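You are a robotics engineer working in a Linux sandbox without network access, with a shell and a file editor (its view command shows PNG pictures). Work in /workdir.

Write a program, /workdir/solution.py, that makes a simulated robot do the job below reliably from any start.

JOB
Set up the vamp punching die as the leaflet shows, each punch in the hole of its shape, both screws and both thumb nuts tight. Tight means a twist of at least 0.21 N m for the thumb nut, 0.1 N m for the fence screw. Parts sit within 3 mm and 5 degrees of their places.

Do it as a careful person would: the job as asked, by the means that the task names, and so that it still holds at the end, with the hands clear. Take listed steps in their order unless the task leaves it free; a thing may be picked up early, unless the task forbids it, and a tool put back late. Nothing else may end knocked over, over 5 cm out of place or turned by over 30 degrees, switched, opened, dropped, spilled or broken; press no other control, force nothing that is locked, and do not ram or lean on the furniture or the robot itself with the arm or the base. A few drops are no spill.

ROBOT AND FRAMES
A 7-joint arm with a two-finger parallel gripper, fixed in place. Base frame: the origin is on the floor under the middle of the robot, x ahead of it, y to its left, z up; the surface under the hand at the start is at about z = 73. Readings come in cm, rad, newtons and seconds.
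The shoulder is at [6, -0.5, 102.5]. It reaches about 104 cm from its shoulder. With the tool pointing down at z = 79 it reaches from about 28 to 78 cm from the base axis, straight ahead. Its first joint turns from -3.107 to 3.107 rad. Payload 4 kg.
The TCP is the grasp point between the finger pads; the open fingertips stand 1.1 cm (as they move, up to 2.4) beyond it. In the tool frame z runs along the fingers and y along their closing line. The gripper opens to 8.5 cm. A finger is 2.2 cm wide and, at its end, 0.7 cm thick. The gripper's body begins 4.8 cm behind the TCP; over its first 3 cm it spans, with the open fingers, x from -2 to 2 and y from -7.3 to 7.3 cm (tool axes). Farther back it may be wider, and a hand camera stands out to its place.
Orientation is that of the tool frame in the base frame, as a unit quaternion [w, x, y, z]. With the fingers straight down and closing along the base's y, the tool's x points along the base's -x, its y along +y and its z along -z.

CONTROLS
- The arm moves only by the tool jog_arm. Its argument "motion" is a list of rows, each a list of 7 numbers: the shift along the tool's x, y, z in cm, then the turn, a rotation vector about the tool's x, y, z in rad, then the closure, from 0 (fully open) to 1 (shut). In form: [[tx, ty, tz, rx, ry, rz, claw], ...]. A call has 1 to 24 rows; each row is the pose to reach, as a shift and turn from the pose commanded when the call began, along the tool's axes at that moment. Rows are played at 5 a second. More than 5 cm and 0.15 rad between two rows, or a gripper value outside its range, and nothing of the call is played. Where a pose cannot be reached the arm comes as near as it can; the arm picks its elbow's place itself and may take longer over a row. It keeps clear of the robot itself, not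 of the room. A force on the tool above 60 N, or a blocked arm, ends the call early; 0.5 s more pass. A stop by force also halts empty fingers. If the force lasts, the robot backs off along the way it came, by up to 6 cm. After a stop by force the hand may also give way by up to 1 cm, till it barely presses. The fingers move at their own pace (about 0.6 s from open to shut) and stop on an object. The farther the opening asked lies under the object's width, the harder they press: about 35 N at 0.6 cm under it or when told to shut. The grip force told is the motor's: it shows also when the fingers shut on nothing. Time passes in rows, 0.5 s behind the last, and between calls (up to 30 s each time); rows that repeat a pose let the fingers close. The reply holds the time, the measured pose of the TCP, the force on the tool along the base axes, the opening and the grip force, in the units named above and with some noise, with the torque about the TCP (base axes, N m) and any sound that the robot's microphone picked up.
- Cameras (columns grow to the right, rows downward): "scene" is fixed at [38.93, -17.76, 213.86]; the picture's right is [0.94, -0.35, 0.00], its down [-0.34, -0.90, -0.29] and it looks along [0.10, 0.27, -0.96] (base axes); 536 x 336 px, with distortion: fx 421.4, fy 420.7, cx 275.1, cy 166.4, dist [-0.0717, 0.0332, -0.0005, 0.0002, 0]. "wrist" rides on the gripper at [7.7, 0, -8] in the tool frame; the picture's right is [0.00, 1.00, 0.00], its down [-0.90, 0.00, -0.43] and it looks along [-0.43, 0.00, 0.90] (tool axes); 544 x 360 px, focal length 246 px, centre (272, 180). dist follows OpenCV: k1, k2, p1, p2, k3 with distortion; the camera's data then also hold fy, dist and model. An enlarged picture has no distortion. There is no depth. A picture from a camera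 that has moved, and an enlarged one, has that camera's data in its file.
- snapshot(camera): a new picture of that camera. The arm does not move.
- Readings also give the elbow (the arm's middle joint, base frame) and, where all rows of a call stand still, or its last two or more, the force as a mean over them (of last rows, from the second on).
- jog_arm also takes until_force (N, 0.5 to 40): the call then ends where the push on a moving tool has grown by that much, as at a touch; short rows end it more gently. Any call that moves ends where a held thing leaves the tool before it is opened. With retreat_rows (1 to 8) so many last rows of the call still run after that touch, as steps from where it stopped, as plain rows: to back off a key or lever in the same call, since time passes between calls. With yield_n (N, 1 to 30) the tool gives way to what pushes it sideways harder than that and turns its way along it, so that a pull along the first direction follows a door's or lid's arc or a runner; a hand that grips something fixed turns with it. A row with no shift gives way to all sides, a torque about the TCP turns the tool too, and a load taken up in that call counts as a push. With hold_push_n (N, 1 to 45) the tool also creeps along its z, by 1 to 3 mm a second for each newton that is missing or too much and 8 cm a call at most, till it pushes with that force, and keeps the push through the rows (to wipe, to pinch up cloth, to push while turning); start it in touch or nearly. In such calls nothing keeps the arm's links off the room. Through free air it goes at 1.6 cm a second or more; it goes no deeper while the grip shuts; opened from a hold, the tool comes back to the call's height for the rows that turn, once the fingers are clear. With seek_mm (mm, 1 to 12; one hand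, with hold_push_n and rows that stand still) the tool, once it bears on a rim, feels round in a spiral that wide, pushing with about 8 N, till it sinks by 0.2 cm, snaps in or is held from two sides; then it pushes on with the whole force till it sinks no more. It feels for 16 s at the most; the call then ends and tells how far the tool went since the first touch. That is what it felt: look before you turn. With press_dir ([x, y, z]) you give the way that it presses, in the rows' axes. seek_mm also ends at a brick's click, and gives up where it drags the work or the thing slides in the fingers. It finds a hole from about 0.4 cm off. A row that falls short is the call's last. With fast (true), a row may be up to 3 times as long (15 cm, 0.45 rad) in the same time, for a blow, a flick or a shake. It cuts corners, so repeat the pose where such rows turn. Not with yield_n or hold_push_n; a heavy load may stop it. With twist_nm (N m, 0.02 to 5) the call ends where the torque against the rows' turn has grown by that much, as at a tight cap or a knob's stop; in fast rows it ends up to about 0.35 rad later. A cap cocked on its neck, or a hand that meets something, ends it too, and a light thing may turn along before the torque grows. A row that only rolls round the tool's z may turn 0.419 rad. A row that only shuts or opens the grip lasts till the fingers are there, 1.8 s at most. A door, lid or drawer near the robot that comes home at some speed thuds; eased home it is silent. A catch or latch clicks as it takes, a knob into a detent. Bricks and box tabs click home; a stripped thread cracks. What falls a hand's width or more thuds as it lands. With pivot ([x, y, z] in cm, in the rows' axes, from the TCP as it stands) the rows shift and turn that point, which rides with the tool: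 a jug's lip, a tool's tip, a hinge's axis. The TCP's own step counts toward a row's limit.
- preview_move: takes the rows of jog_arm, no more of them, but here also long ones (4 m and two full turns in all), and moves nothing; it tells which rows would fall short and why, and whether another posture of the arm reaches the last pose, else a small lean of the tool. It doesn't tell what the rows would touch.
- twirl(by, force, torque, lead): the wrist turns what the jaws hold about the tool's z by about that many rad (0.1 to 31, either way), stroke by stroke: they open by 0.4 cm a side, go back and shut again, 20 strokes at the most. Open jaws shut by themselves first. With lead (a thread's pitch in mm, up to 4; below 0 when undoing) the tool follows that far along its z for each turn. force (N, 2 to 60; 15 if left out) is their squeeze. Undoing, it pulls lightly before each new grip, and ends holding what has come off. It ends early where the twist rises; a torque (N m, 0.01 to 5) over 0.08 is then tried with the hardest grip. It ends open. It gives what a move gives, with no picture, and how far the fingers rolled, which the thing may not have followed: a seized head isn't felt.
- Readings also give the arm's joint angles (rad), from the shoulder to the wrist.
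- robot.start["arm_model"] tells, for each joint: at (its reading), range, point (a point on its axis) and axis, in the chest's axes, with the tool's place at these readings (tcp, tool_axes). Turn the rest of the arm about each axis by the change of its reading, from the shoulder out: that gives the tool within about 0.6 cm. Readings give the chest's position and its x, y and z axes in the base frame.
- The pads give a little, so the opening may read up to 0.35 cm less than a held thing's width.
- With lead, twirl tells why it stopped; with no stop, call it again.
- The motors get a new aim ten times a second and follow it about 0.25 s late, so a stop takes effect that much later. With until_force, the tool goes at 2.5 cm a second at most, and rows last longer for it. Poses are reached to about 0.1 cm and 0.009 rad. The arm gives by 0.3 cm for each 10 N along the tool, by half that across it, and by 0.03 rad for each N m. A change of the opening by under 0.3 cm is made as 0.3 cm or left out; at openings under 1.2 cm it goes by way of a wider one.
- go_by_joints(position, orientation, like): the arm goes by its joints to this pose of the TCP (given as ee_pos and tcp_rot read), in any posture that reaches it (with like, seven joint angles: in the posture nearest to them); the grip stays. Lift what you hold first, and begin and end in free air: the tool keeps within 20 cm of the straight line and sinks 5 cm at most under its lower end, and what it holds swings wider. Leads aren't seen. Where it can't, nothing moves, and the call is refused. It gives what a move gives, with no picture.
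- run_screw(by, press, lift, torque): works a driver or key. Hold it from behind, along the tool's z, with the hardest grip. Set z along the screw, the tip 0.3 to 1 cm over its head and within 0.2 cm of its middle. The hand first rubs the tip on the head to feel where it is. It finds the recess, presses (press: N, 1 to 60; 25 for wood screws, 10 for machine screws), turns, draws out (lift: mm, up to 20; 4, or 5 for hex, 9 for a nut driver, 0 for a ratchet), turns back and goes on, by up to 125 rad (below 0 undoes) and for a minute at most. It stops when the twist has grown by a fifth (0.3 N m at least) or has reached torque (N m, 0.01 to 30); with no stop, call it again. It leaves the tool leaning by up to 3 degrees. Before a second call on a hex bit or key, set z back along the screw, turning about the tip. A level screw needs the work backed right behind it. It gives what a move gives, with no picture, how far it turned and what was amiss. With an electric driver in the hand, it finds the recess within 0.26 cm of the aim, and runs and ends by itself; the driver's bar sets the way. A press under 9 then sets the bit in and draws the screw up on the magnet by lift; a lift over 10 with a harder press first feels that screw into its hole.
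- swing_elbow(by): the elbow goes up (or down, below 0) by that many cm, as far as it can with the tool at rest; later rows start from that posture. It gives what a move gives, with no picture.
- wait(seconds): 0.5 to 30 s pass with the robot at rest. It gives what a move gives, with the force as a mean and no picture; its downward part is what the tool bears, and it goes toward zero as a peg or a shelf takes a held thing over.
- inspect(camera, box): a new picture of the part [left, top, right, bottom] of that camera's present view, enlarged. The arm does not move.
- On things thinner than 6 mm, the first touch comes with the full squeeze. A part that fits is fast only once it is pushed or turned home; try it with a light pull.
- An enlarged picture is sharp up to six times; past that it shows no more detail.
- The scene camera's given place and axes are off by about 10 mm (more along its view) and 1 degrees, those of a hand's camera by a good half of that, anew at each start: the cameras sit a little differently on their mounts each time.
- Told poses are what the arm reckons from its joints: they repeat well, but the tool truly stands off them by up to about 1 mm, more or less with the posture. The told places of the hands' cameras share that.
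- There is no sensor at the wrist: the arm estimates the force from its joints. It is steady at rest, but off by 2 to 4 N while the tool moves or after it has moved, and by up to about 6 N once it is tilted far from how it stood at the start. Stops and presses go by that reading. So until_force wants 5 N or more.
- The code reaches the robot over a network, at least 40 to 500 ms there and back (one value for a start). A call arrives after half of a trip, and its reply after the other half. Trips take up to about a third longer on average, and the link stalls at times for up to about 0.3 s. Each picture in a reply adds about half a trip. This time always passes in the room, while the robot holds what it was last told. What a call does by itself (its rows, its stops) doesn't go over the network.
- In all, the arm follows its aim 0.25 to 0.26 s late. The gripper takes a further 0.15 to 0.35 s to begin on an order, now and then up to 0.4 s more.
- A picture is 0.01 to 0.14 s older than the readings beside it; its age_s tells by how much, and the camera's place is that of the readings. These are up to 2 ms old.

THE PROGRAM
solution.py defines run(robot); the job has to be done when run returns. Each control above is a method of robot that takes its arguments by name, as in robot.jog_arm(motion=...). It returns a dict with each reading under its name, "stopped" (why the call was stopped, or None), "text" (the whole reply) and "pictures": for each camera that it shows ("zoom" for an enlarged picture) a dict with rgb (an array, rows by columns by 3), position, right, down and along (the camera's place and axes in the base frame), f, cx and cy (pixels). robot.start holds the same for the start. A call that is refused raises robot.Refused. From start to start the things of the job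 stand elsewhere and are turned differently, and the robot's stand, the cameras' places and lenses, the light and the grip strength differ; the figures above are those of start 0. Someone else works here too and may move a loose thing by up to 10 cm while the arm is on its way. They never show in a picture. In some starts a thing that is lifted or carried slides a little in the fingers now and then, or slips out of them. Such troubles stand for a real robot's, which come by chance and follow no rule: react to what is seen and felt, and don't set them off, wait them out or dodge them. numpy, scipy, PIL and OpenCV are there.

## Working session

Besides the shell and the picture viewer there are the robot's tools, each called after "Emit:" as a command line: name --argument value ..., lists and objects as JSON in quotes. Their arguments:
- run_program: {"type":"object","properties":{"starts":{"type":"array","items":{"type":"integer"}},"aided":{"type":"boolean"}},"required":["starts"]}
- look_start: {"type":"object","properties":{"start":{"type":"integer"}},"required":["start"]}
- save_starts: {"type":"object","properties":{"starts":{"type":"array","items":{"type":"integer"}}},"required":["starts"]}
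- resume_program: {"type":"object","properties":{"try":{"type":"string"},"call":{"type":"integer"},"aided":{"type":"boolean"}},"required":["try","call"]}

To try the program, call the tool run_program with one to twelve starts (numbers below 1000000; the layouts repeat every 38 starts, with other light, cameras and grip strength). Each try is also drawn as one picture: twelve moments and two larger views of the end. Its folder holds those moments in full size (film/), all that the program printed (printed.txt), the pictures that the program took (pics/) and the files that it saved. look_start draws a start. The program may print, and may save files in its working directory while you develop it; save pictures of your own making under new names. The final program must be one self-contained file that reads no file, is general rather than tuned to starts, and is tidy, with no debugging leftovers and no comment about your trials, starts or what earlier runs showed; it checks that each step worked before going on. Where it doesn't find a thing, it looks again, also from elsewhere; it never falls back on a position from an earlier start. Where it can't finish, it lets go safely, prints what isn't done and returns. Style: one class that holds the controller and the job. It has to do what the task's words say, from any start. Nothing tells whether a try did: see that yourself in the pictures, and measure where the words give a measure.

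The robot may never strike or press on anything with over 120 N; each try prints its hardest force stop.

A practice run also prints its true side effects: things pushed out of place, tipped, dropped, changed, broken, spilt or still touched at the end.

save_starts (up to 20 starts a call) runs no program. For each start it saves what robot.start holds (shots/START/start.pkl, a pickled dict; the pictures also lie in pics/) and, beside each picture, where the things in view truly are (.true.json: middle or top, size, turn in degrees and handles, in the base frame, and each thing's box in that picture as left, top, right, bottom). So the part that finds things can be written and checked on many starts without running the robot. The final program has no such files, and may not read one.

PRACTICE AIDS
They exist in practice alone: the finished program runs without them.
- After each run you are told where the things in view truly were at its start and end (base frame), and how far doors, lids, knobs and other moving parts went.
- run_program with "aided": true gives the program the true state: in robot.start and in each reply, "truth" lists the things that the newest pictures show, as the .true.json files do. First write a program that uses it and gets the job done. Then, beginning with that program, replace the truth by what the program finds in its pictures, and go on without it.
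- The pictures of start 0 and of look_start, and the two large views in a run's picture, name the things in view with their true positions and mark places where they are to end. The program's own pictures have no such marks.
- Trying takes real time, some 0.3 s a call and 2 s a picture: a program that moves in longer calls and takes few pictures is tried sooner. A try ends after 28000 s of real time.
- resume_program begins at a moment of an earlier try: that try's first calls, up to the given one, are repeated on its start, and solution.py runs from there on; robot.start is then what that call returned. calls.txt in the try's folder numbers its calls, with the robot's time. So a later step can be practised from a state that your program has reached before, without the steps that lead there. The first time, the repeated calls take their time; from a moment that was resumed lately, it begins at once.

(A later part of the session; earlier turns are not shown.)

```bash
cd /workdir; cat src/e_class.py | head -270
```

```text
# ---------------------------------------------------------------- the job

class Setback(Exception):
    """A step did not work out."""


class DieSetter:
    """Finds the die and its parts with the hand's camera and puts them together."""

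    def __init__(self, robot):
        self.robot = robot
        self.read(robot.start)
        self.goal = self.here
        self.claw = 1 - min(self.opening / FULL_OPENING, 1)
        self.lens = robot.start['pictures']['wrist']
        self.told_mount = inv(self.here) @ self.told_eye(self.lens)
        self.correction = np.eye(4)
        self.frame = self.backdrop = self.room = self.held = self.wanted = self.seat = None
        self.things = []
        self.surveys = 0
        self.outdated = True

    # ------------------------------------------------------------ moving

    def read(self, reply):
        self.here = pose(reply['ee_pos'], Rotation.from_quat(np.roll(reply['tcp_rot'], -1)).as_rotvec())
        self.joints = np.array(reply['joint angles'])
        self.opening = reply['grip_width']
        return reply

    def play(self, poses, **guards):
        """Takes the tool through the poses. Returns why it stopped early, or None."""
        while poses:
            back, rows = inv(self.goal), []
            for place in poses[:24]:
                step = back @ place
                if rows and norm(turn_of(step)) > 1.5:
                    break
                rows.append([*step[:3, 3], *turn_of(step), self.claw])
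            reply = self.read(self.robot.jog_arm(motion=rows, **guards))
            if reply['stopped'] or 'out of reach' in reply['text']:
                self.goal = self.here
                return reply['stopped'] or 'a pose is out of reach'
            self.goal, poses = poses[len(rows) - 1], poses[len(rows):]
        return None

    def move(self, poses):
        """Goes through free air and comes to rest."""
        stopped = self.play(poses + poses[-1:] * 2)
        if stopped:
            raise Setback(stopped)
        self.goal = between(self.goal, self.here, 0.5)

    def set_opening(self, opening):
        self.claw = float(np.clip(1 - opening / FULL_OPENING, 0, 1))
        self.read(self.robot.jog_arm(motion=[[0] * 6 + [self.claw]]))

    def lack(self, tool):
        """How much higher than this pose the hand and what it holds have to be for free travel."""
        if self.room is None:
            return 0
        points = np.concatenate(hand_points(1, 6))
        if self.held:
            points = np.r_[points, carry(inv(self.held.grip.pose), self.held.thing.sort.body.points)]
        return sunk(self.room.near, carry(tool, points)) + 1.2

    def route(self, start, target, joints):
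        """Poses along a way that clears everything, up from the start and down to the target; None if there is none."""
        ends = raised(start, self.lack(start)), target
        for _ in range(20):
            way = swing(*ends, joints)
            lacking = max(map(self.lack, way))
            if lacking < 0.3:
                up = line(start, ends[0]) + [ends[0]] if ends[0] is not start else []
                down = [ends[1]] + line(ends[1], target) if ends[1] is not target else []
                return up + way + down
            level = min(end[2, 3] for end in ends) + lacking + 0.5
            ends = [raised(end, level - end[2, 3]) for end in ends]
        return None

    def travel(self, target):
        """Goes to the target, or as low over it as is safe."""
        target = raised(target, self.lack(target))
        way = self.route(self.goal, target, self.joints)
        if way is None or self.lack(target) > 1:
            raise Setback('the way is not free')
        self.move(way)
        if abs(self.joints[2]) > 0.6:
            self.read(self.robot.swing_elbow(by=30))

    def take_posture(self, target):
        """Goes to a pose in free air with the elbow straight up."""
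        try:
            self.read(self.robot.go_by_joints(
                position=target[:3, 3].tolist(), like=joints_for(target).tolist(),
                orientation=np.roll(Rotation.from_matrix(target[:3, :3]).as_quat(), 1).tolist()))
            self.goal = self.here
        except self.robot.Refused:
            pass
        self.travel(target)

    @staticmethod
    def backed_off(tool, distance):
        """The pose moved as nearly upward as the fingers can slide along what is between them."""
        return nudged(tool, unit(Z - tool[2, 1] * tool[:3, 1]) * distance)

    def lower(self, tool, slowly, force):
        """Brings the tool down to this pose, the last cm slowly, or till it meets the force. Returns the way left."""
        above, near = self.backed_off(tool, max(slowly, 2.5)), self.backed_off(tool, slowly)
        if self.goal[2, 3] > above[2, 3] + 0.3:
            way = line(self.goal, above, 2) + line(above, near, 1)
        else:
            way = []
        self.play(way + line((way or [self.goal])[-1], tool, 0.24) + [tool] * 2, until_force=force)
        return self.here[2, 3] - tool[2, 3]

    def withdraw(self):
        self.move(line(self.goal, self.backed_off(self.goal, 2.5), 0.9))

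    # ------------------------------------------------------------ looking

    @staticmethod
    def told_eye(picture):
        return np.r_[np.c_[picture['right'], picture['down'], picture['along'], picture['position']], [[0, 0, 0, 1]]]

    @property
    def mount(self):
        return self.told_mount @ self.correction

    @property
    def heading(self):
        """The direction of the die's y axis."""
        return np.arctan2(self.frame[1, 1], self.frame[0, 1])

    def photo(self, points, margin):
        """A picture of the hand's camera that is enlarged to these points and a margin (cm) round them."""
        lens = self.lens
        size = np.array(lens['rgb'].shape[1::-1])
        seen = carry(inv(self.here @ self.mount), points)
        pixels = project(Record(f=lens['f'], centre=(lens['cx'], lens['cy'])), seen)
        span = np.ptp(pixels, axis=0) + 2 * margin * lens['f'] / seen[:, 2].mean()
        half = size / 2 * np.clip((span / size).max(), 1 / 6, 0.99)
        middle = np.clip((pixels.min(0) + pixels.max(0)) / 2, half, size - half)
        picture = self.robot.inspect(camera='wrist', box=np.r_[middle - half, middle + half].tolist())['pictures']['zoom']
        told = self.told_eye(picture)
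        return Record(rgb=picture['rgb'], f=picture['f'], centre=np.array([picture['cx'], picture['cy']]) - 0.5,
                      scale=picture['f'] / seen[:, 2].mean(), told=told, eye=told @ self.correction, opening=self.opening,
                      blockers=[(fingers(self.opening), inv(self.mount))])

    def viewpoint(self, point, yaw, distance, lean=(0, 0, 0)):
        """A pose from which the camera sees the point above the fingers, looking down but for the lean."""
        sight = carry(self.mount, unit(np.array([0, -0.24, 1])) * distance)
        outward = np.cross(carry(pose(turn=Z * bearing(point)), X), Z)
        options = []
        for extra in deg(np.arange(-40, 51, 5)):
            tool = pose(point, outward * extra) @ pose(turn=lean) @ hand(yaw, deg(12)) @ pose(-sight)
            options.append((-abs(extra) - 2 * strain(tool) - 0.1 * max(0, self.lack(tool)), tool))
        return best_of(options)[1]

    def finger_views(self):
        views = []
        for opening in (7, 1.2):
            self.set_opening(opening)
            views.append(changed(self.photo(carry(self.here @ PAD_FRAME, pads(self.opening).points), 1.1), blockers=[]))
        return views

    def calibrate(self, finger_views, die_views=()):
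        """Finds where the camera really sits on the hand, together with the die's place if that is in view."""
        start, frame = self.correction, self.frame

        def corrected(figures):
            return start @ pose(figures[:3], figures[3:6])

        def moved(figures):
            return nudged(frame, figures[6:9], Z * figures[9])

        sightings = [(view, pads(view.opening), lambda figures: inv(self.told_mount @ corrected(figures)) @ PAD_FRAME)
                     for view in finger_views]
        sightings += [(view, BASE.body, lambda figures, view=view: inv(view.told @ corrected(figures)) @ moved(figures))
                      for view in die_views]
        figures, (support, _) = align(sightings, [0.3] * 3 + [0.01] * 3 + [1, 1, 1, 0.05],
                                      (0.2, 0.2, 0.15, 0.1, 0.1, 0.05, 0.05))
        self.correction = corrected(figures)
        if die_views:
            self.frame = moved(figures)
        return support.min()

    def find_die(self):
        """Finds the die's base and calibrates the camera on it and on the finger pads."""
        first = bearing(self.here[:3, 3])
        for offset in deg([0, -30, 30, -15, 15, -55]):
            middle = carry(pose(SHOULDER * (1, 1, 0), Z * (first + offset)), [53, 0, 73.5])
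            self.take_posture(self.viewpoint(middle, first + offset, 46))
            finger_views = self.finger_views()
            shifts = grid_of(0.16, 1.6, 1.6, 2.6) @ finger_views[0].eye[:3, :3].T
            score = sum(slide([view], pads(view.opening), [view.eye @ inv(self.mount) @ PAD_FRAME], [shifts], 0.1)
                        for view in finger_views)
            self.correction = self.correction @ pose(-shifts[score.argmax()] @ finger_views[0].eye[:3, :3])
            self.calibrate(finger_views)
            area = pose(middle, Z * (first + offset)) @ pose((-24, -42, 0))
            views = [self.photo(carry(area, [(4, side, 0), (44, side + 44, 0)]), 0) for side in (0, 40)]
            self.frame = best_of(refine(views, BASE.body, place, (1, 1, 1, 0, 0, 0.05), (0.8, 0.6, 0.4, 0.3, 0.2))
                                 for place in outline_matches(plan_edges(views, area @ pose(Z * 2), (48, 84), 0.4), BASE)[:12])[1]
            views = []
            for yaw, lean in ((-80, 0), (0, -18), (80, 0), (20, 28)):
                self.travel(self.viewpoint(carry(self.frame, Z * 3), self.heading + deg(yaw), 28, self.frame[:3, 0] * deg(lean)))
                views.append(self.photo(carry(self.frame, BASE.body.points), 1.5))
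                self.frame = best_pose(views, BASE.body, [self.frame], grid_of(0.2, 1.4, 1.4, 1.4), 0.15)
                self.frame = refine(views, BASE.body, self.frame, (1, 1, 1, 0, 0, 0.05), (0.4, 0.3, 0.2))[1]
            quality = self.calibrate(finger_views, views)
            self.note('calib', quality, self.correction[:3, 3], turn_of(self.correction), self.frame[:3, 3], turn_of(self.frame))
            if quality > 0.3:
                self.things = [Record(sort=BASE, place=self.frame, seated=True, trusted=True)]
                self.backdrop = BACKDROP, self.frame
                self.chart()
                return
        raise Setback('the die is not to be found')

    def find_leaflet(self):
        """Finds the leaflet's stand. Till then the hand keeps away from all that is behind the board's rail."""
        places = [self.frame @ pose((0, 21, -0.9), Z * turn) @ pose(turn=X * deg(60)) for turn in deg(np.arange(-24, 25, 2))]
        shifts = grid_of(0.7, 21, 7, 0) @ self.frame[:3, :3].T
        for lean in deg([38, 25]):
            self.travel(self.viewpoint(carry(self.frame, (0, 25, 8)), self.heading, 46, self.frame[:3, 0] * lean))
            views = [self.photo(carry(places[12], LEAFLET.points), 12)]
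            support, place = refine(views, LEAFLET, best_pose(views, LEAFLET, places, shifts, 0.5),
                                    (1, 1, 0.3, 0.03, 0.03, 0.05), (1.5, 1, 0.7, 0.5))
            self.note('leaflet', support, self.where(place))
            if support > 0.5:
                self.backdrop = STAND, place
                return self.chart()

    def bodies(self, but=None):
        return [(thing.sort.bulk, thing.place) for thing in self.things if thing.trusted and thing is not but]

    def chart(self, but=None):
        """Maps the heights of all that is known."""
        bodies = [(thing.sort.bulk, thing.place) for thing in self.things if thing is not but]
        self.room = surroundings(relief(self.frame[:3, 3], [(BOARD, self.frame), self.backdrop] + bodies))

    def footing(self, but=None):
        """The map of what a loose part may rest on."""
        return widened(relief(self.frame[:3, 3], [(BOARD, self.frame)] + self.bodies(but)), -0.1)

    def survey_views(self):
        """Pictures of the whole board from three sides; each survey takes them from other places."""
        columns = (-28, 0, 28) if self.surveys % 3 < 2 else (-42, -14, 14, 42)
        way = (-1) ** self.surveys
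        self.surveys += 1
        views = []
        for column, (forward, sideways), row in product(columns, ((14, -19), (-15, 0), (14, 19)), (7, -15.5)):
            tile = self.frame @ pose((column, row, 1))
            lean = tile[:3, :3] @ deg([way * forward + 0.6 * (row + 5), sideways - 0.4 * column, 0])
            self.travel(self.viewpoint(tile[:3, 3], self.heading, 37, lean))
            views.append(self.photo(carry(tile, np.c_[diamond(1) * (24, 17.5), np.zeros(4)]), 0.4))
        return views

    def find_things(self, views):
        """Finds anew all that is not yet in its seat."""
        self.things = [thing for thing in self.things if thing.seated]
        area, extent = self.frame @ pose((-54, -27, 0)), (108, 46)
        edges_at = lru_cache(lambda height: plan_edges(views, area @ pose(Z * height), extent, 0.3))
        for sort in FLAT_SORTS + SMALL_SORTS:
            count = sort.count - sum(thing.sort is sort for thing in self.things)
            if not count:
                continue
            seen = amid(views, self.bodies() + [self.backdrop] + [(FLOOR, self.frame)] * (sort is SCREW))
            if sort.colour:
```

```bash
cd /workdir; cat src/e_class.py | tail -n +271
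```

```text
                fits = find_small(seen, sort, count, area, extent, self.footing())
            else:
                fits = find_flat(seen, edges_at, sort, self.footing())
            if self.seat is not None and sort is self.wanted:
                fits = distinct(sort, fits + [refine(seen, sort.body, self.seat, (0.2, 0.2, 0.3, 0.05, 0.05, 0.05), (0.3, 0.2, 0.1))])
            self.note('found', sort.name, np.array([support for support, _ in fits]))
            for support, place in fits[:count + 2 * (sum(support > sort.sure for support, _ in fits) < count)]:
                middle = carry(place, sort.body.middle)
                if support > 0.75 * sort.sure and all(norm(carry(thing.place, thing.sort.body.middle) - middle) > 0.9
                                                      for thing in self.things):
                    self.things.append(Record(sort=sort, place=place, seated=False, trusted=count > 0 and support > sort.sure))
                    count -= 1
        self.outdated = False
        self.chart()

    def examine(self, thing):
        """Looks closely at a thing from two sides and corrects its place. Forgets it if it is not there."""
        sort = thing.sort
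        self.chart()
        middle = carry(thing.place, sort.body.middle)
        outward = carry(pose(turn=Z * bearing(middle)), X)
        views = []
        for lean in sorted((-22, 22), key=lambda lean: lean * np.cross(outward, self.here[:3, 3] - middle)[2]):
            self.travel(self.viewpoint(middle, bearing(middle), 20 if sort.colour else 25, outward * deg(lean)))
            views.append(self.photo(carry(thing.place, sort.body.points), 1.6))
        views, ground = amid(views, self.bodies(thing)), self.footing(thing)
        shifted = best_pose(views, sort.body, [thing.place], grid_of(0.12, 0.6, 0.6, 0.6), 0.08)
        fits = [refine(views, sort.body, place, (0.2, 0.2, 0.2, 0.1, 0.1, 0.1), (0.2, 0.12, 0.08, 0.08))
                for place in (thing.place, shifted)]
        if sort.colour and (best_of(fits)[0] < sort.sure + 0.1 or abs(thing.place[2, 2]) < 0.98):
            fits += find_small(views, sort, 1, pose((*middle[:2] - 4, self.frame[2, 3])), (8, 8), ground)[:1]
        support, place = best_of(fits)
        self.note('examine', sort.name, np.array([fit[0] for fit in fits]), self.where(place), 'was', self.where(thing.place))
        if support < sort.sure:
            self.forget(thing)
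            raise Setback(f'the {sort.name} is not where it was')
        thing.place, thing.trusted = settled(views, sort, place, ground), True

    def forget(self, thing):
        """Gives up a place at which a thing is not; if it surely was there, all loose things have to be found anew."""
        self.things = [other for other in self.things if other is not thing]
        self.outdated |= thing.trusted

    # ------------------------------------------------------------ handling

    def pick(self, thing, grip):
        """Takes a thing up, after a last look from right above."""
        sort = thing.sort
        tool = tool_for(grip, sort, thing.place, self.room)
        self.claw = 1 - max(grip.opening, 4) / FULL_OPENING
        self.travel(raised(tool, 4.5))
        views = amid([self.photo(carry(thing.place, sort.body.points), 1.2)], self.bodies(thing))
        support, place = refine(views, sort.body, thing.place, (0.1, 0.1, 0, 0, 0, 0.03), (0.15, 0.1, 0.08))
        self.note('last look', round(support, 2), (place - thing.place)[:3, 3], 'tool', self.where(tool), self.joints)
        if support < 0.6 * sort.sure:
            raise Setback(f'the {sort.name} has moved')
        tool = place @ inv(thing.place) @ tool
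        self.set_opening(grip.opening)
        short = self.lower(tool, 0.8, 7)
        if short > 0.35:
            raise Setback(f'the fingers meet something over the {sort.name}')
        if self.goal is not tool:
            self.move([nudged(self.goal, Z * 0.12)])
        self.set_opening(0)
        self.held = Record(thing=thing, grip=grip, origin=thing.place)
        self.note('gripped', round(short, 2), self.opening, round(grip.width, 2))
        if not -0.4 - sort.give < self.opening - grip.width < 0.3:
            self.release()
            raise Setback(f'the fingers did not close on the {sort.name}')
        self.withdraw()

    def check_hold(self):
        """Looks how the part sits in the fingers now. Returns how far its points have moved there."""
        grip, sort = self.held.grip, self.held.thing.sort
        if self.opening < 0.3:
            raise Setback(f'the {sort.name} has slipped out')
        expected = inv(grip.pose)
        views = [changed(self.photo(carry(self.here @ expected, sort.body.points), 1.3), eye=self.mount)]
        support, place = find_in_hand(views, sort, expected, Z * (tip_reach(grip.width) - 0.75))
        moved = norm(carry(place, sort.body.points) - carry(expected, sort.body.points), axis=1).max()
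        self.note('in hand', round(support, 2), round(moved, 2), (place - expected)[:3, 3], turn_of(place @ inv(expected)), self.opening)
        self.held.grip = changed(grip, pose=inv(place))
        return moved

    def put(self, place, seating):
        """Brings the held part to the place, feeling for the way in if that is its seat."""
        sort = self.held.thing.sort
        planned = tool_for(self.held.grip, sort, place, self.room)
        place = planned @ inv(self.held.grip.pose)
        self.travel(raised(planned, 3))
        slipped = self.check_hold() > 0.3
        tool = place @ self.held.grip.pose
        if slipped:
            if seating and hand_costs(tool, self.held.grip, self.room, 0.1)[0] == np.inf:
                raise Setback(f'the {sort.name} has slid in the fingers')
            self.travel(raised(tool, 3))
        way_in = sunk(self.room.roomy, carry(place, sort.body.points))
        short = self.lower(tool, way_in + 0.6, 12 if seating else 6)
        self.note('put', round(short, 2), self.where(tool), self.joints)
        if seating and short > 0.4 + 0.3 * (sort is NUT):
            self.play([self.goal] * 3, hold_push_n=10, seek_mm=5, press_dir=(-self.goal[2, :3]).tolist())
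            self.goal = self.here
            short = self.here[2, 3] - tool[2, 3]
            self.note('sought', round(short, 2), (self.here - tool)[:3, 3])
            if short > 0.4 + 0.3 * (sort is NUT):
                raise Setback(f'the {sort.name} does not go into its seat')
        self.held.thing.place = nudged(place, -Z * sort.drop * seating)

    def release(self):
        self.set_opening(self.held.grip.opening)
        self.held = None
        self.withdraw()

    def set_aside(self):
        """Puts what the hand holds down on a free spot."""
        thing, grip = self.held.thing, self.held.grip
        self.withdraw()
        places = sorted(resting_places(thing.sort, self.room.wide, self.frame[2, 3]), key=lambda option: option[0])
        for _, place in places + [(0, self.held.origin)]:
            if tool_for(grip, thing.sort, place, self.room) is not None:
                self.put(place, False)
                break
        self.release()

    def drag(self, thing):
        """Presses the shut fingers on a part and draws it to where there is room for them. Returns whether it could."""
        tool, shift = choose_drag(thing.sort, thing.place, self.room, self.frame[2, 3])
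        if tool is None:
            return False
        self.note('drag', self.where(tool), shift @ self.frame[:3, :3])
        self.claw = 1
        self.travel(raised(tool, 3))
        self.lower(nudged(tool, -0.4 * Z), 1.2, 5)
        self.play([self.goal] * 3 + line(self.goal, nudged(self.goal, shift), 0.25), hold_push_n=8,
                  press_dir=(-self.goal[2, :3]).tolist())
        self.goal = self.here
        self.withdraw()
        thing.place = nudged(thing.place, shift)
        return True

    def clear_neighbour(self, thing):
        """Takes the nearest loose part away from a thing. Returns whether it could."""
        def distance(other):
            ends = [carry(one.place, one.sort.body.points[::4]) for one in (thing, other)]
            return norm(ends[0][:, None] - ends[1], axis=2).min()

        parts = [other for other in self.things if other is not thing and not other.seated and other.sort.name in PART_NAMES]
        for other in sorted(parts, key=distance):
            if distance(other) < 6:
                self.note('neighbour', other.sort.name)
                self.examine(other)
                if self.shift(other, None):
                    self.examine(other)
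                    return True
        return False

    def recover(self):
        """Frees the hand after a setback."""
        if self.held and self.opening > 0.3:
            self.set_aside()
        elif self.held:
            self.forget(self.held.thing)
            self.held = None
        self.travel(self.goal)

    def candidate(self, sort, seat):
        """The loose thing of this sort to go on with; the board is surveyed if none is known."""
        for surveyed in (False, True):
            loose = [thing for thing in self.things if thing.sort is sort and not thing.seated]
            if loose and not self.outdated:
                return min(loose, key=lambda thing: (not thing.trusted, norm((thing.place - seat)[:3, 3])))
            if not surveyed:
                self.find_things(self.survey_views())
        raise Setback(f'no {sort.name} is to be found')

    def shift(self, thing, seat):
        """Takes a thing to its seat, or else to where it can be gripped better. Returns whether it could."""
        self.chart(but=thing)
        for gap in (0.35, 0.17):
            grip, place = choose_grip(thing.sort, thing.place, seat, self.room, self.frame[2, 3], gap)
            if grip:
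                self.note('plan', thing.sort.name, grip.costs, grip.width, gap, 'seat' if place is seat else self.where(place))
                self.pick(thing, grip)
                self.put(place, place is seat)
                self.release()
                return True
        return False

    def install(self, sort, seat):
        """Goes on till a part of this sort is seen to be in the seat."""
        self.wanted, self.seat = sort, seat
        trouble = f'the {sort.name} does not stay in its seat'
        for _ in range(12):
            try:
                thing = self.candidate(sort, seat)
                self.examine(thing)
                gap, angle = likeness(sort, thing.place, seat)
                if gap < 0.25 and angle < deg(8 if sort.colour else 1.5):
                    thing.place, thing.seated = seat, True
                    return thing
                if not (self.shift(thing, nudged(seat, Z * sort.drop)) or self.drag(thing) or self.clear_neighbour(thing)):
                    raise Setback(f'the {sort.name} cannot be gripped')
            except Setback as setback:
                trouble = str(setback)
                self.note('SETBACK', trouble)
                self.recover()
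        raise Setback(trouble)

    def tighten(self, thing):
        """Turns a screw or nut down with the fingers till it takes its torque."""
        sort, thread = thing.sort, thing.sort.thread
        self.chart(but=thing)
        width = np.ptp(sort.outline[:, 0])
        point = carry(thing.place, Z * (sort.grip[0] + 0.1 + tip_reach(width)))
        tool = pose(point) @ hand(bearing(point))
        self.claw = 1 - (width + 0.8) / FULL_OPENING
        self.travel(raised(tool, 3))
        self.lower(tool, 0.8, 7)
        for _ in range(8):
            reply = self.read(self.robot.twirl(by=31, force=15, lead=thread.lead, torque=thread.torque))
            self.note('twirl', reply['stopped'], reply['fingers rolled'], (self.here - tool)[:3, 3])
            if 'torque asked' in (reply['stopped'] or ''):
                break
        self.goal, self.claw = self.here, 1 - self.opening / FULL_OPENING
        self.withdraw()
        thing.place = nudged(thing.place, -Z * thread.length)
        self.examine(thing)

    def work(self):
        self.find_die()
        self.find_leaflet()
        for sort, seat in LEAFLET_STEPS:
            self.install(sort, self.frame @ seat)
            seated = [thing for thing in self.things if thing.sort is sort and thing.seated]
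            if sort.thread and len(seated) == sort.count:
                for thing in seated:
                    self.tighten(thing)
```

```bash
cd /workdir; cat src/c_1parts.py src/d_plan.py
```

```text
# ---------------------------------------------------------------- the die's parts

def kind(name, *prisms, count=1, turns=0, flips=False, colour=None, lying=90, sure=0.38, drop=0.0, give=0.0,
         thread=None):
    """A sort of thing, best held by its first prism. It looks the same after 1/turns of a turn (0: any turn).

    Small parts have a colour and lie at an angle (degrees) when they fall over. From a support of sure on, a match
    in the pictures is trusted. A part is let go by drop over its seat, and a grip squashes it by give.
    """
    body = shape(*prisms, spacing=0.14 if colour else 0.3, colour=colour, painted=len(prisms) if thread else 1)
    outline, bottom, top = prisms[0][:3]
    balance = np.average([corners.mean(0) for corners in body.corners], axis=0,
                         weights=[cv2.contourArea(np.float32(prism[0])) * (prism[2] - prism[1]) for prism in prisms])
    return Record(name=name, body=body, bulk=body, count=count, turns=turns, flips=flips, colour=colour, drop=drop,
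                  give=give, thread=thread, sure=sure, lying=deg(lying), prisms=prisms, outline=outline,
                  grip=(bottom, top), balance=balance, spot=body.middle if colour == 'grey' else Z * (bottom + top) / 2)


def both(outline, x, y=0):
    return [outline + (-x, y), outline + (x, y)]


def punch(name, shank, head, count, turns, colour, drop=0.6):
    return kind(name, (head, 2.3, 3.7), (shank, 0.25, 2.3), (shank * 0.6, 0, 0.25),
                count=count, turns=turns, colour=colour, drop=drop)


POST_HOLES = both(disc(1.1), 8.4)
BASE = kind('base', (oblong(20.4, 10, rounding=0.58), 0, 1.6, *both(disc(0.58), 4.5, -3.7)),
            *[(post, 1.6, 6.6) for post in both(disc(1), 8.4, 1.5)],
            *[(thread, 6.6, 8.55) for thread in both(disc(0.8), 8.4, 1.5)],
            *[(dowel, 1.6, 2.3) for dowel in both(disc(0.5), 5.9, 1.5)], turns=1)
FENCE = kind('fence', (oblong(12.4, 1.8, rounding=0.2), 0, 1, *both(disc(0.68), 4.5)), turns=2)
PAD = kind('pad', (oblong(13.8, 4.6, rounding=0.4), 0, 1, *both(disc(0.7), 5.9)), turns=2)
GUIDE = kind('guide plate', (oblong(19.8, 5.6, rounding=0.5), 0, 1, *POST_HOLES, *both(disc(0.9), 4.6, 1.3),
                             *both(diamond(0.8), 1.5, 1.3), *both(oblong(1.3, 0.6), 3.1, -1.3), disc(1.2, 0, -1.3)),
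             turns=1)
STRIKE = kind('strike plate', (oblong(19.8, 4.4, rounding=0.5), 0, 0.8, *POST_HOLES), (disc(2.6), 0.8, 2.4), turns=2)
SCREW = kind('screw', (disc(1.1), 1.77, 2.17), (disc(0.56), 0.1, 1.77), (disc(0.35), 0, 0.1),
             count=2, colour='grey', lying=82, drop=0.5, thread=Record(lead=1, length=0.57, torque=0.16))
SPRING = kind('spring', (disc(2.4), 0, 2.4, disc(1.1)), count=2, flips=True, colour='red', drop=0.1, give=0.5)
BUSH = kind('bush', (disc(1.9), 0, 1.4, disc(1.1)), count=2, flips=True, colour='bronze', drop=0.1)
NUT = kind('thumb nut', (disc(3), 0.5, 1.6, disc(0.8)), (disc(1.8), 0, 0.5),
           count=2, colour='black', drop=-0.2, thread=Record(lead=1.25, length=1.2, torque=0.33))
LARGE = punch('large punch', disc(1.1), disc(1.7), 1, 0, 'red')
SLOT = punch('slot punch', oblong(1.2, 0.5), oblong(1.7, 1.2), 2, 2, 'blue', drop=1)
DIAMOND = punch('diamond punch', oblong(0.7, 0.7), oblong(1.2, 1.2), 2, 4, 'green')
ROUND = punch('round punch', disc(0.8), disc(1.4), 2, 0, 'gold')
RACK = kind('rack', (oblong(18.4, 8.4, rounding=0.4), 0, 1.2, disc(0.9, -4.8, 2.5), diamond(0.8, 0, 2.5),
                     oblong(1.3, 0.6, 4.8, 2.5), oblong(1.3, 0.6, -7.2, -2.5), disc(1.2, -2.4, -2.5),
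                     disc(0.9, 2.4, -2.5), diamond(0.8, 7.2, -2.5)), turns=1)
BLOCK = kind('screw block', (oblong(8, 2.65, rounding=0.3), 0, 1.2, *both(disc(0.6), 2.2)), turns=2)
DRIVER = kind('screwdriver', (oblong(10.4, 3.1, -4.45, rounding=1.1), 1.1, 1.5), (oblong(10, 0.6, 5.75), 1.1, 1.5),
              turns=1, sure=0.25)
DRIVER.bulk = shape((oblong(11.2, 3.7, -4.45), 0, 3.4), (oblong(10.5, 1, 5.75), 0, 2), spacing=99)
BOARD = shape((oblong(88.8, 38.8, 0, -4), -0.9, 0), (oblong(88.8, 1.5, 0, 14.65), 0, 1.2), spacing=1)
FLOOR = shape((oblong(130, 9, 0, -29.7), -1, -0.9), spacing=99)
LEAFLET = shape((oblong(41.8, 30.4, 0, 15.2), -0.1, 0), spacing=1)
STAND = shape((oblong(43, 32, 0, 15.2), -3, 0.5), spacing=99)
BACKDROP = shape(*[(oblong(90, 20, 0, 28 + 2.3 * step), 0, 4 + 4 * step) for step in range(7)], spacing=99)
FLAT_SORTS = GUIDE, RACK, STRIKE, PAD, FENCE, BLOCK, DRIVER
SMALL_SORTS = SPRING, LARGE, SLOT, DIAMOND, ROUND, BUSH, NUT, SCREW


def pair(sort, x, y, z, angle=0):
    return [(sort, pose((side * x, y, z), Z * angle)) for side in (-1, 1)]


LEAFLET_STEPS = [
    (FENCE, pose((0, -3.7, 1.6))), *pair(SCREW, 4.5, -3.7, 1.43), (PAD, pose((0, 1.5, 1.6))),
    *pair(SPRING, 8.4, 1.5, 1.6), (GUIDE, pose((0, 1.5, 4))), *pair(DIAMOND, 1.5, 2.8, 2.7, np.pi / 4),
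    *pair(SLOT, 3.1, 0.2, 2.7), (LARGE, pose((0, 0.2, 2.7))), *pair(ROUND, 4.6, 2.8, 2.7),
    *pair(BUSH, 8.4, 1.5, 5), (STRIKE, pose((0, 1.5, 6.4))), *pair(NUT, 8.4, 1.5, 8.3)]
PART_NAMES = {sort.name for sort, _ in LEAFLET_STEPS}


# ---------------------------------------------------------------- choosing grips

def box_skin(x, y, z, step):
    points = np.array(list(product(*[np.linspace(*span, int(np.ptp(span) / step + 1.99)) for span in (x, y, z)])))
    return points[((points == points.min(0)) | (points == points.max(0))).any(1)]


@lru_cache
def hand_points(width, opening):
    """Points of the fingers, and of the rest of the hand, while it closes from the opening to the width."""
    tip, inner, outer = tip_reach(width), width / 2, opening / 2
    finger = np.r_[box_skin((-1.1, 1.1), (inner, outer + 0.7), (tip - 0.55, tip), 0.37),
                   box_skin((-1.1, 1.1), (inner, outer + 1.3), (tip - 2, tip - 0.55), 0.37),
                   box_skin((-1.1, 1.1), (inner, outer + 1.3), (tip - 3.5, tip - 2.4), 0.6)]
    rest = np.r_[box_skin((-1.4, 1.4), (inner + 0.5, outer + 3.4), (tip - 5, tip - 3.5), 1.1),
                 box_skin((-2, 2), (inner + 1, min(outer + 4.3, 7.3)), (tip - 6.5, tip - 5), 1.4),
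                 box_skin((-2, 2), (0, 6.3 + opening / 8.5), (-8, -4.8), 1.5), box_skin((6.5, 9.7), (0, 1.4), (-11.4, -8.3), 1.6),
                 box_skin((4, 7.4), (0, 4.8), (-16.5, -13.5), 1.7), box_skin((-5.5, -3.1), (0, 2), (-12, -8), 2),
                 [(x, y, z) for x, y in disc(9.2, corners=12)[:7] for z in np.arange(-9.5, -36, -2.5)]]
    return [np.r_[half, half * (1, -1, 1)] for half in (finger, rest)]


def holds(sort):
    """Ways to pinch a part: a frame with y along the closing line, the width, the length of touch along z, a cost."""
    result = []
    for number, (outline, bottom, top, *_) in enumerate(sort.prisms[:2 if sort.body.top > 2 and sort.colour else 1]):
        asides = [0, 2, -2, 4, -4] if not sort.colour else [0, 0.3, -0.3] if sort.turns and not number else [0]
        for angle, aside in product(circle_of(4)[:4 // (sort.turns or 4)], asides):
            frame = pose(turn=Z * angle) @ pose((aside, 0, (bottom + top) / 2))
            result.append((frame, np.ptp(outline @ frame[:2, 1]), top - bottom, number + 0.4 * abs(aside)))
    if sort.colour:
        result.append((pose(sort.body.middle, X * sort.lying), sort.body.top, 0.5, 1.2))
    return [hold for hold in result if hold[1] < 7]


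def grips(sort, gap):
    """The hand's attitudes in a part's frame, each with the offsets that put the pads on the part and their costs."""
    result = []
    offsets = grid_of(0.125, 1.25, 0, 1.25)

    def within_pads(points):
        points = points + offsets[:, None] - 0.75 * Z
        return np.minimum(1.1 - abs(points[..., 0]), -points[..., 2])

    for frame, width, length, cost in holds(sort):
        points = carry(inv(frame), sort.body.points)
        wider = points[abs(points[:, 1]) > width / 2 + 0.12]
        for tilt in circle_of(48) if sort.colour else deg([0, 7.5, -7.5, 15, -15]):
            turn = pose(turn=Y * (np.pi + tilt))
            touch = within_pads(np.outer(np.linspace(-0.45, 0.45, 10) * length, turn[2, :3]))
            firm = (touch / 0.35).clip(0, 1).mean(1) * length / min(length, 1.2)
            costs = cost + 2 * (1 - firm).clip(0) + 0.25 * abs(offsets[:, 0]) + 0.1 * abs(offsets[:, 2] + 0.4)
            costs[(firm < 0.4) | (within_pads(wider @ turn[:3, :3]) > -0.15).any(1)] = np.inf
            result += priced(Record(pose=frame @ turn @ pose(-Z * (tip_reach(width) - 0.75)), offsets=-offsets,
                                    width=width, opening=np.ptp(points[:, 1]) + 2 * gap), costs)
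    return result


def priced(grip, costs):
    """A list with the grip at these costs, less the offsets that are ruled out; empty if all are."""
    keep = np.isfinite(costs)
    return [changed(grip, offsets=grip.offsets[keep], costs=costs[keep])] * bool(keep.any())


def axial(options):
    """The grips that hold a part from above and on its axis."""
    return [kept for grip in options if grip.pose[2, 2] < -0.9999
            for kept in priced(grip, np.where(grip.offsets[:, 0] == 0, grip.costs, np.inf))]


def cheapest(options, works=bool):
    """The best of the grips that works, with its best offset alone; None if there is none."""
    for grip in sorted(options, key=lambda option: option.costs.min()):
        best = grip.costs.argmin()
        grip = changed(grip, pose=grip.pose @ pose(grip.offsets[best]), offsets=np.zeros((1, 3)), costs=grip.costs[[best]])
        if works(grip):
            return grip
    return None


def alike(sort, place):
    """The poses in which the part is just where it is at this place."""
    level = 0 if sort.turns else np.arctan2(place[2, 1], place[2, 0]) * (abs(place[2, 2]) < 0.9999)
    angles = circle_of(sort.turns or 16)
    if not sort.turns and abs(place[2, 2]) < 0.5:
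        angles = np.r_[angles, deg([-8, 8, 172, 188])]
    spins = [place @ pose(turn=Z * (level + angle)) for angle in angles]
    return spins + [spin @ pose(Z * sort.body.top, Y * np.pi) for spin in spins if sort.flips]


def likeness(sort, place, wanted):
    """How far (cm, rad) the part at this place is from the wanted one."""
    gap = norm(carry(place, sort.body.middle) - carry(wanted, sort.body.middle))
    angle = min(norm(turn_of(inv(wanted) @ same)) if sort.turns else np.arccos(min(1, same[:3, 2] @ wanted[:3, 2]))
                for same in alike(sort, place))
    return gap, angle


def surroundings(ground):
    """The map of heights with the margins that the fingers need and like, and those for the hand."""
    return Record(ground=ground, tight=widened(ground, 0.1), roomy=widened(ground, 0.4), wide=widened(ground, 0.7),
                  near=widened(widened(ground, 1.3), 1.3))


def hand_costs(tool, grip, room, slack=0.0):
    """What it costs to bring the hand down to each of the grip's offsets from this pose; infinite where it can't."""
    tilt, roll = np.arccos(min(1, -tool[2, 2] * 0.999999)), abs(tool[2, 1])
    cost = 0.5 * tilt ** 2 + 6 * roll ** 2 if tilt < deg(64) and roll < 0.4 else np.inf
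    if cost < np.inf:
        middle = tool @ pose(grip.offsets.mean(0))
        cost += strain(middle) + 0.5 * strain(nudged(middle, Z * 7))
    if cost == np.inf:
        return np.full(len(grip.offsets), np.inf)
    shifts = (grip.offsets @ tool[:3, :3].T)[:, None]

    def depth(layer, points):
        points = carry(tool, points)
        points = points[height_at(room.near, points + shifts.mean(0)) > points[:, 2] + shifts[..., 2].min() - 1]
        return sunk(layer, points + shifts) if len(points) else np.full(len(shifts), -1)

    fingertips, rest = hand_points(grip.width, grip.opening)
    blocked = (depth(room.tight, fingertips) > slack - 0.07) | (depth(room.wide, rest) > slack - 0.4)
    return np.where(blocked, np.inf, cost + 2 * (depth(room.roomy, fingertips) + 0.22).clip(0, 0.5))


def narrowed(options, sort, place, room):
    """The grips with which the part can be taken from this place or put there, with the cost of that added."""
    poses = alike(sort, place)
    return [kept for grip in options for kept in
            priced(grip, grip.costs + np.min([hand_costs(same @ grip.pose, grip, room) for same in poses], axis=0))]


def tool_for(grip, sort, place, room, slack=0.01):
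    """The best pose of the tool while this one grip has the part at the place; None if there is none."""
    cost, tool = min(((hand_costs(same @ grip.pose, grip, room, slack)[0], same @ grip.pose)
                      for same in alike(sort, place)), key=lambda option: option[0])
    return tool if cost < np.inf else None


def clearance(ground, level):
    """A map of how far the bare board reaches round each cell."""
    bare = np.uint8(abs(ground.heights - level) < 0.05)
    return Record(corner=ground.corner, heights=cv2.distanceTransform(bare, cv2.DIST_L2, 5) * CELL)


def free_spots(ground, level):
    """Points on the bare board with room round them, in easy reach; the best first."""
    room = clearance(ground, level).heights[::5, ::5]
    points = np.indices(room.shape).reshape(2, -1).T * 5 * CELL + ground.corner
    room = room.ravel()
    merit = np.where(room > 2.5, room.clip(0, 7) - 0.15 * abs(norm(points - SHOULDER[:2], axis=1) - 56), -np.inf)
    result = []
    while len(result) < 6 and merit.max() > -np.inf:
        result.append(np.r_[points[merit.argmax()], level])
        merit[norm(points - result[-1][:2], axis=1) < 6] = -np.inf
    return result


def resting_places(sort, ground, level):
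    """Poses in which a part can be put down on a free spot, each with a cost."""
    ways = []
    if sort.colour:
        ways += [(heading, sort.lying, 0.3 * sort.flips) for heading in (0, 180, -25, -155, 25, 155, 90, -90)]
    if sort is not SCREW and sort is not SLOT:
        ways += [(heading, 0, 1.5 * (sort.body.top > 3)) for heading in (0, 90, 45, -45)[:4 if sort.turns else 1]]
    result = []
    for (rank, spot), (heading, tilt, cost) in product(enumerate(free_spots(ground, level)), ways):
        place = pose(spot, Z * (bearing(spot) + deg(heading))) @ pose(turn=X * tilt) @ pose(-sort.body.middle)
        points = carry(place, sort.body.points)
        if height_at(ground, points).max() < level + 0.05:
            result.append((cost + 0.08 * rank, nudged(place, Z * (level - points[:, 2].min()))))
    return result


def choose_grip(sort, place, seat, room, level, gap):
    """A grip on the part, and where to take it with that: to its seat, or to a spot that allows a better grip.

    Without a seat the part only has to go to a free spot. Returns two None if it cannot be gripped.
    """
    def best_for(choices, target):
        return cheapest(narrowed(choices, sort, target, room),
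                        lambda grip: all(tool_for(grip, sort, end, room) is not None for end in (place, target)))

    options = grips(sort, gap)
    picks = narrowed(options, sort, place, room)
    puts, direct = options, None
    if picks and seat is not None:
        puts = narrowed(axial(options) if sort is NUT else options, sort, seat, room)
        direct = best_for(axial(picks) if sort is NUT else picks, seat)
    plans = [(direct.costs[0], direct, seat)] if direct else []
    if picks and (not direct or direct.costs[0] > 2.5):
        stops = []
        for cost, stop in resting_places(sort, room.wide, level):
            onward = cheapest(narrowed(puts, sort, stop, room))
            stops.append((cost + 0.01 * norm((stop - place)[:3, 3]) + (onward.costs[0] if onward else 20), stop))
        for cost, stop in sorted(stops, key=lambda option: option[0]):
            first = best_for(picks, stop)
            if first and (cost < 20 or likeness(sort, place, stop)[1] > 0.5):
                plans.append((cost + first.costs[0], first, stop))
            if len(plans) > 5:
                break
    return min(plans, key=lambda plan: plan[0], default=(0, None, None))[1:]


def ways_out(sort, place, room, level):
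    """Shifts over the board that give the fingers room beside a part that is hemmed in; the best first."""
    points, space, solid = carry(place, sort.body.points), clearance(room.ground, level), widened(room.ground, -0.2)
    pinches = np.array([carry(place @ frame, [(x, side * (width / 2 + 0.6), 0) for x in (-0.7, 0, 0.7) for side in (-1, 1)])
                        for frame, width, *_ in holds(sort) if abs((place @ frame)[2, 1]) < 0.4 or not sort.turns])
    options = []
    for shift in grid_of(0.5, 4, 4, 0):
        swept = points + np.outer(np.linspace(0, 1, 8), shift)[:, None]
        if sunk(solid, swept).max() < max(0.15, sunk(solid, points) + 0.01):
            free = height_at(space, pinches + shift).min(1).max()
            options.append((min(free, 2) + 0.5 * min(height_at(space, points + shift).min(), 1) - 0.15 * norm(shift), shift))
    return [shift for _, shift in sorted(options, key=lambda option: -option[0])[:12]]


def choose_drag(sort, place, room, level):
    """The pose of the shut fingers on a part that is hemmed in, and the shift that draws it clear; or two None."""
    if sort.body.top > 2 and abs(place[2, 2]) > 0.7:
        return None, None
    top = np.r_[carry(place, sort.spot)[:2], carry(place, sort.body.corners[0])[:, 2].max()]
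    outward = np.cross(carry(pose(turn=Z * bearing(top)), X), Z)
    tips, aside, pinches = hand_points(0, 0)[0], grid_of(0.2, 0.6, 0.6, 0), grips(sort, 0.25)
    for shift in ways_out(sort, place, room, level):
        options = []
        for yaw, lean in product(circle_of(24), deg([0, 12, 25])):
            tool = pose(turn=outward * lean) @ hand(yaw)
            turned = carry(tool, tips)
            tool[:3, 3] = top - turned[turned[:, 2] < turned[:, 2].min() + 0.05].mean(0)
            fist = Record(width=0, opening=0, offsets=aside @ tool[:3, :3])
            costs = sum(hand_costs(nudged(tool, share * shift), fist, room) for share in (0, 0.5, 1))
            costs = costs + 3 * norm(aside, axis=1) + 4 * lean
            options.append((-costs.min(), nudged(tool, aside[costs.argmin()])))
        merit, tool = best_of(options)
        if merit > -np.inf and narrowed(pinches, sort, nudged(place, shift), room):
            return tool, shift
    return None, None
```

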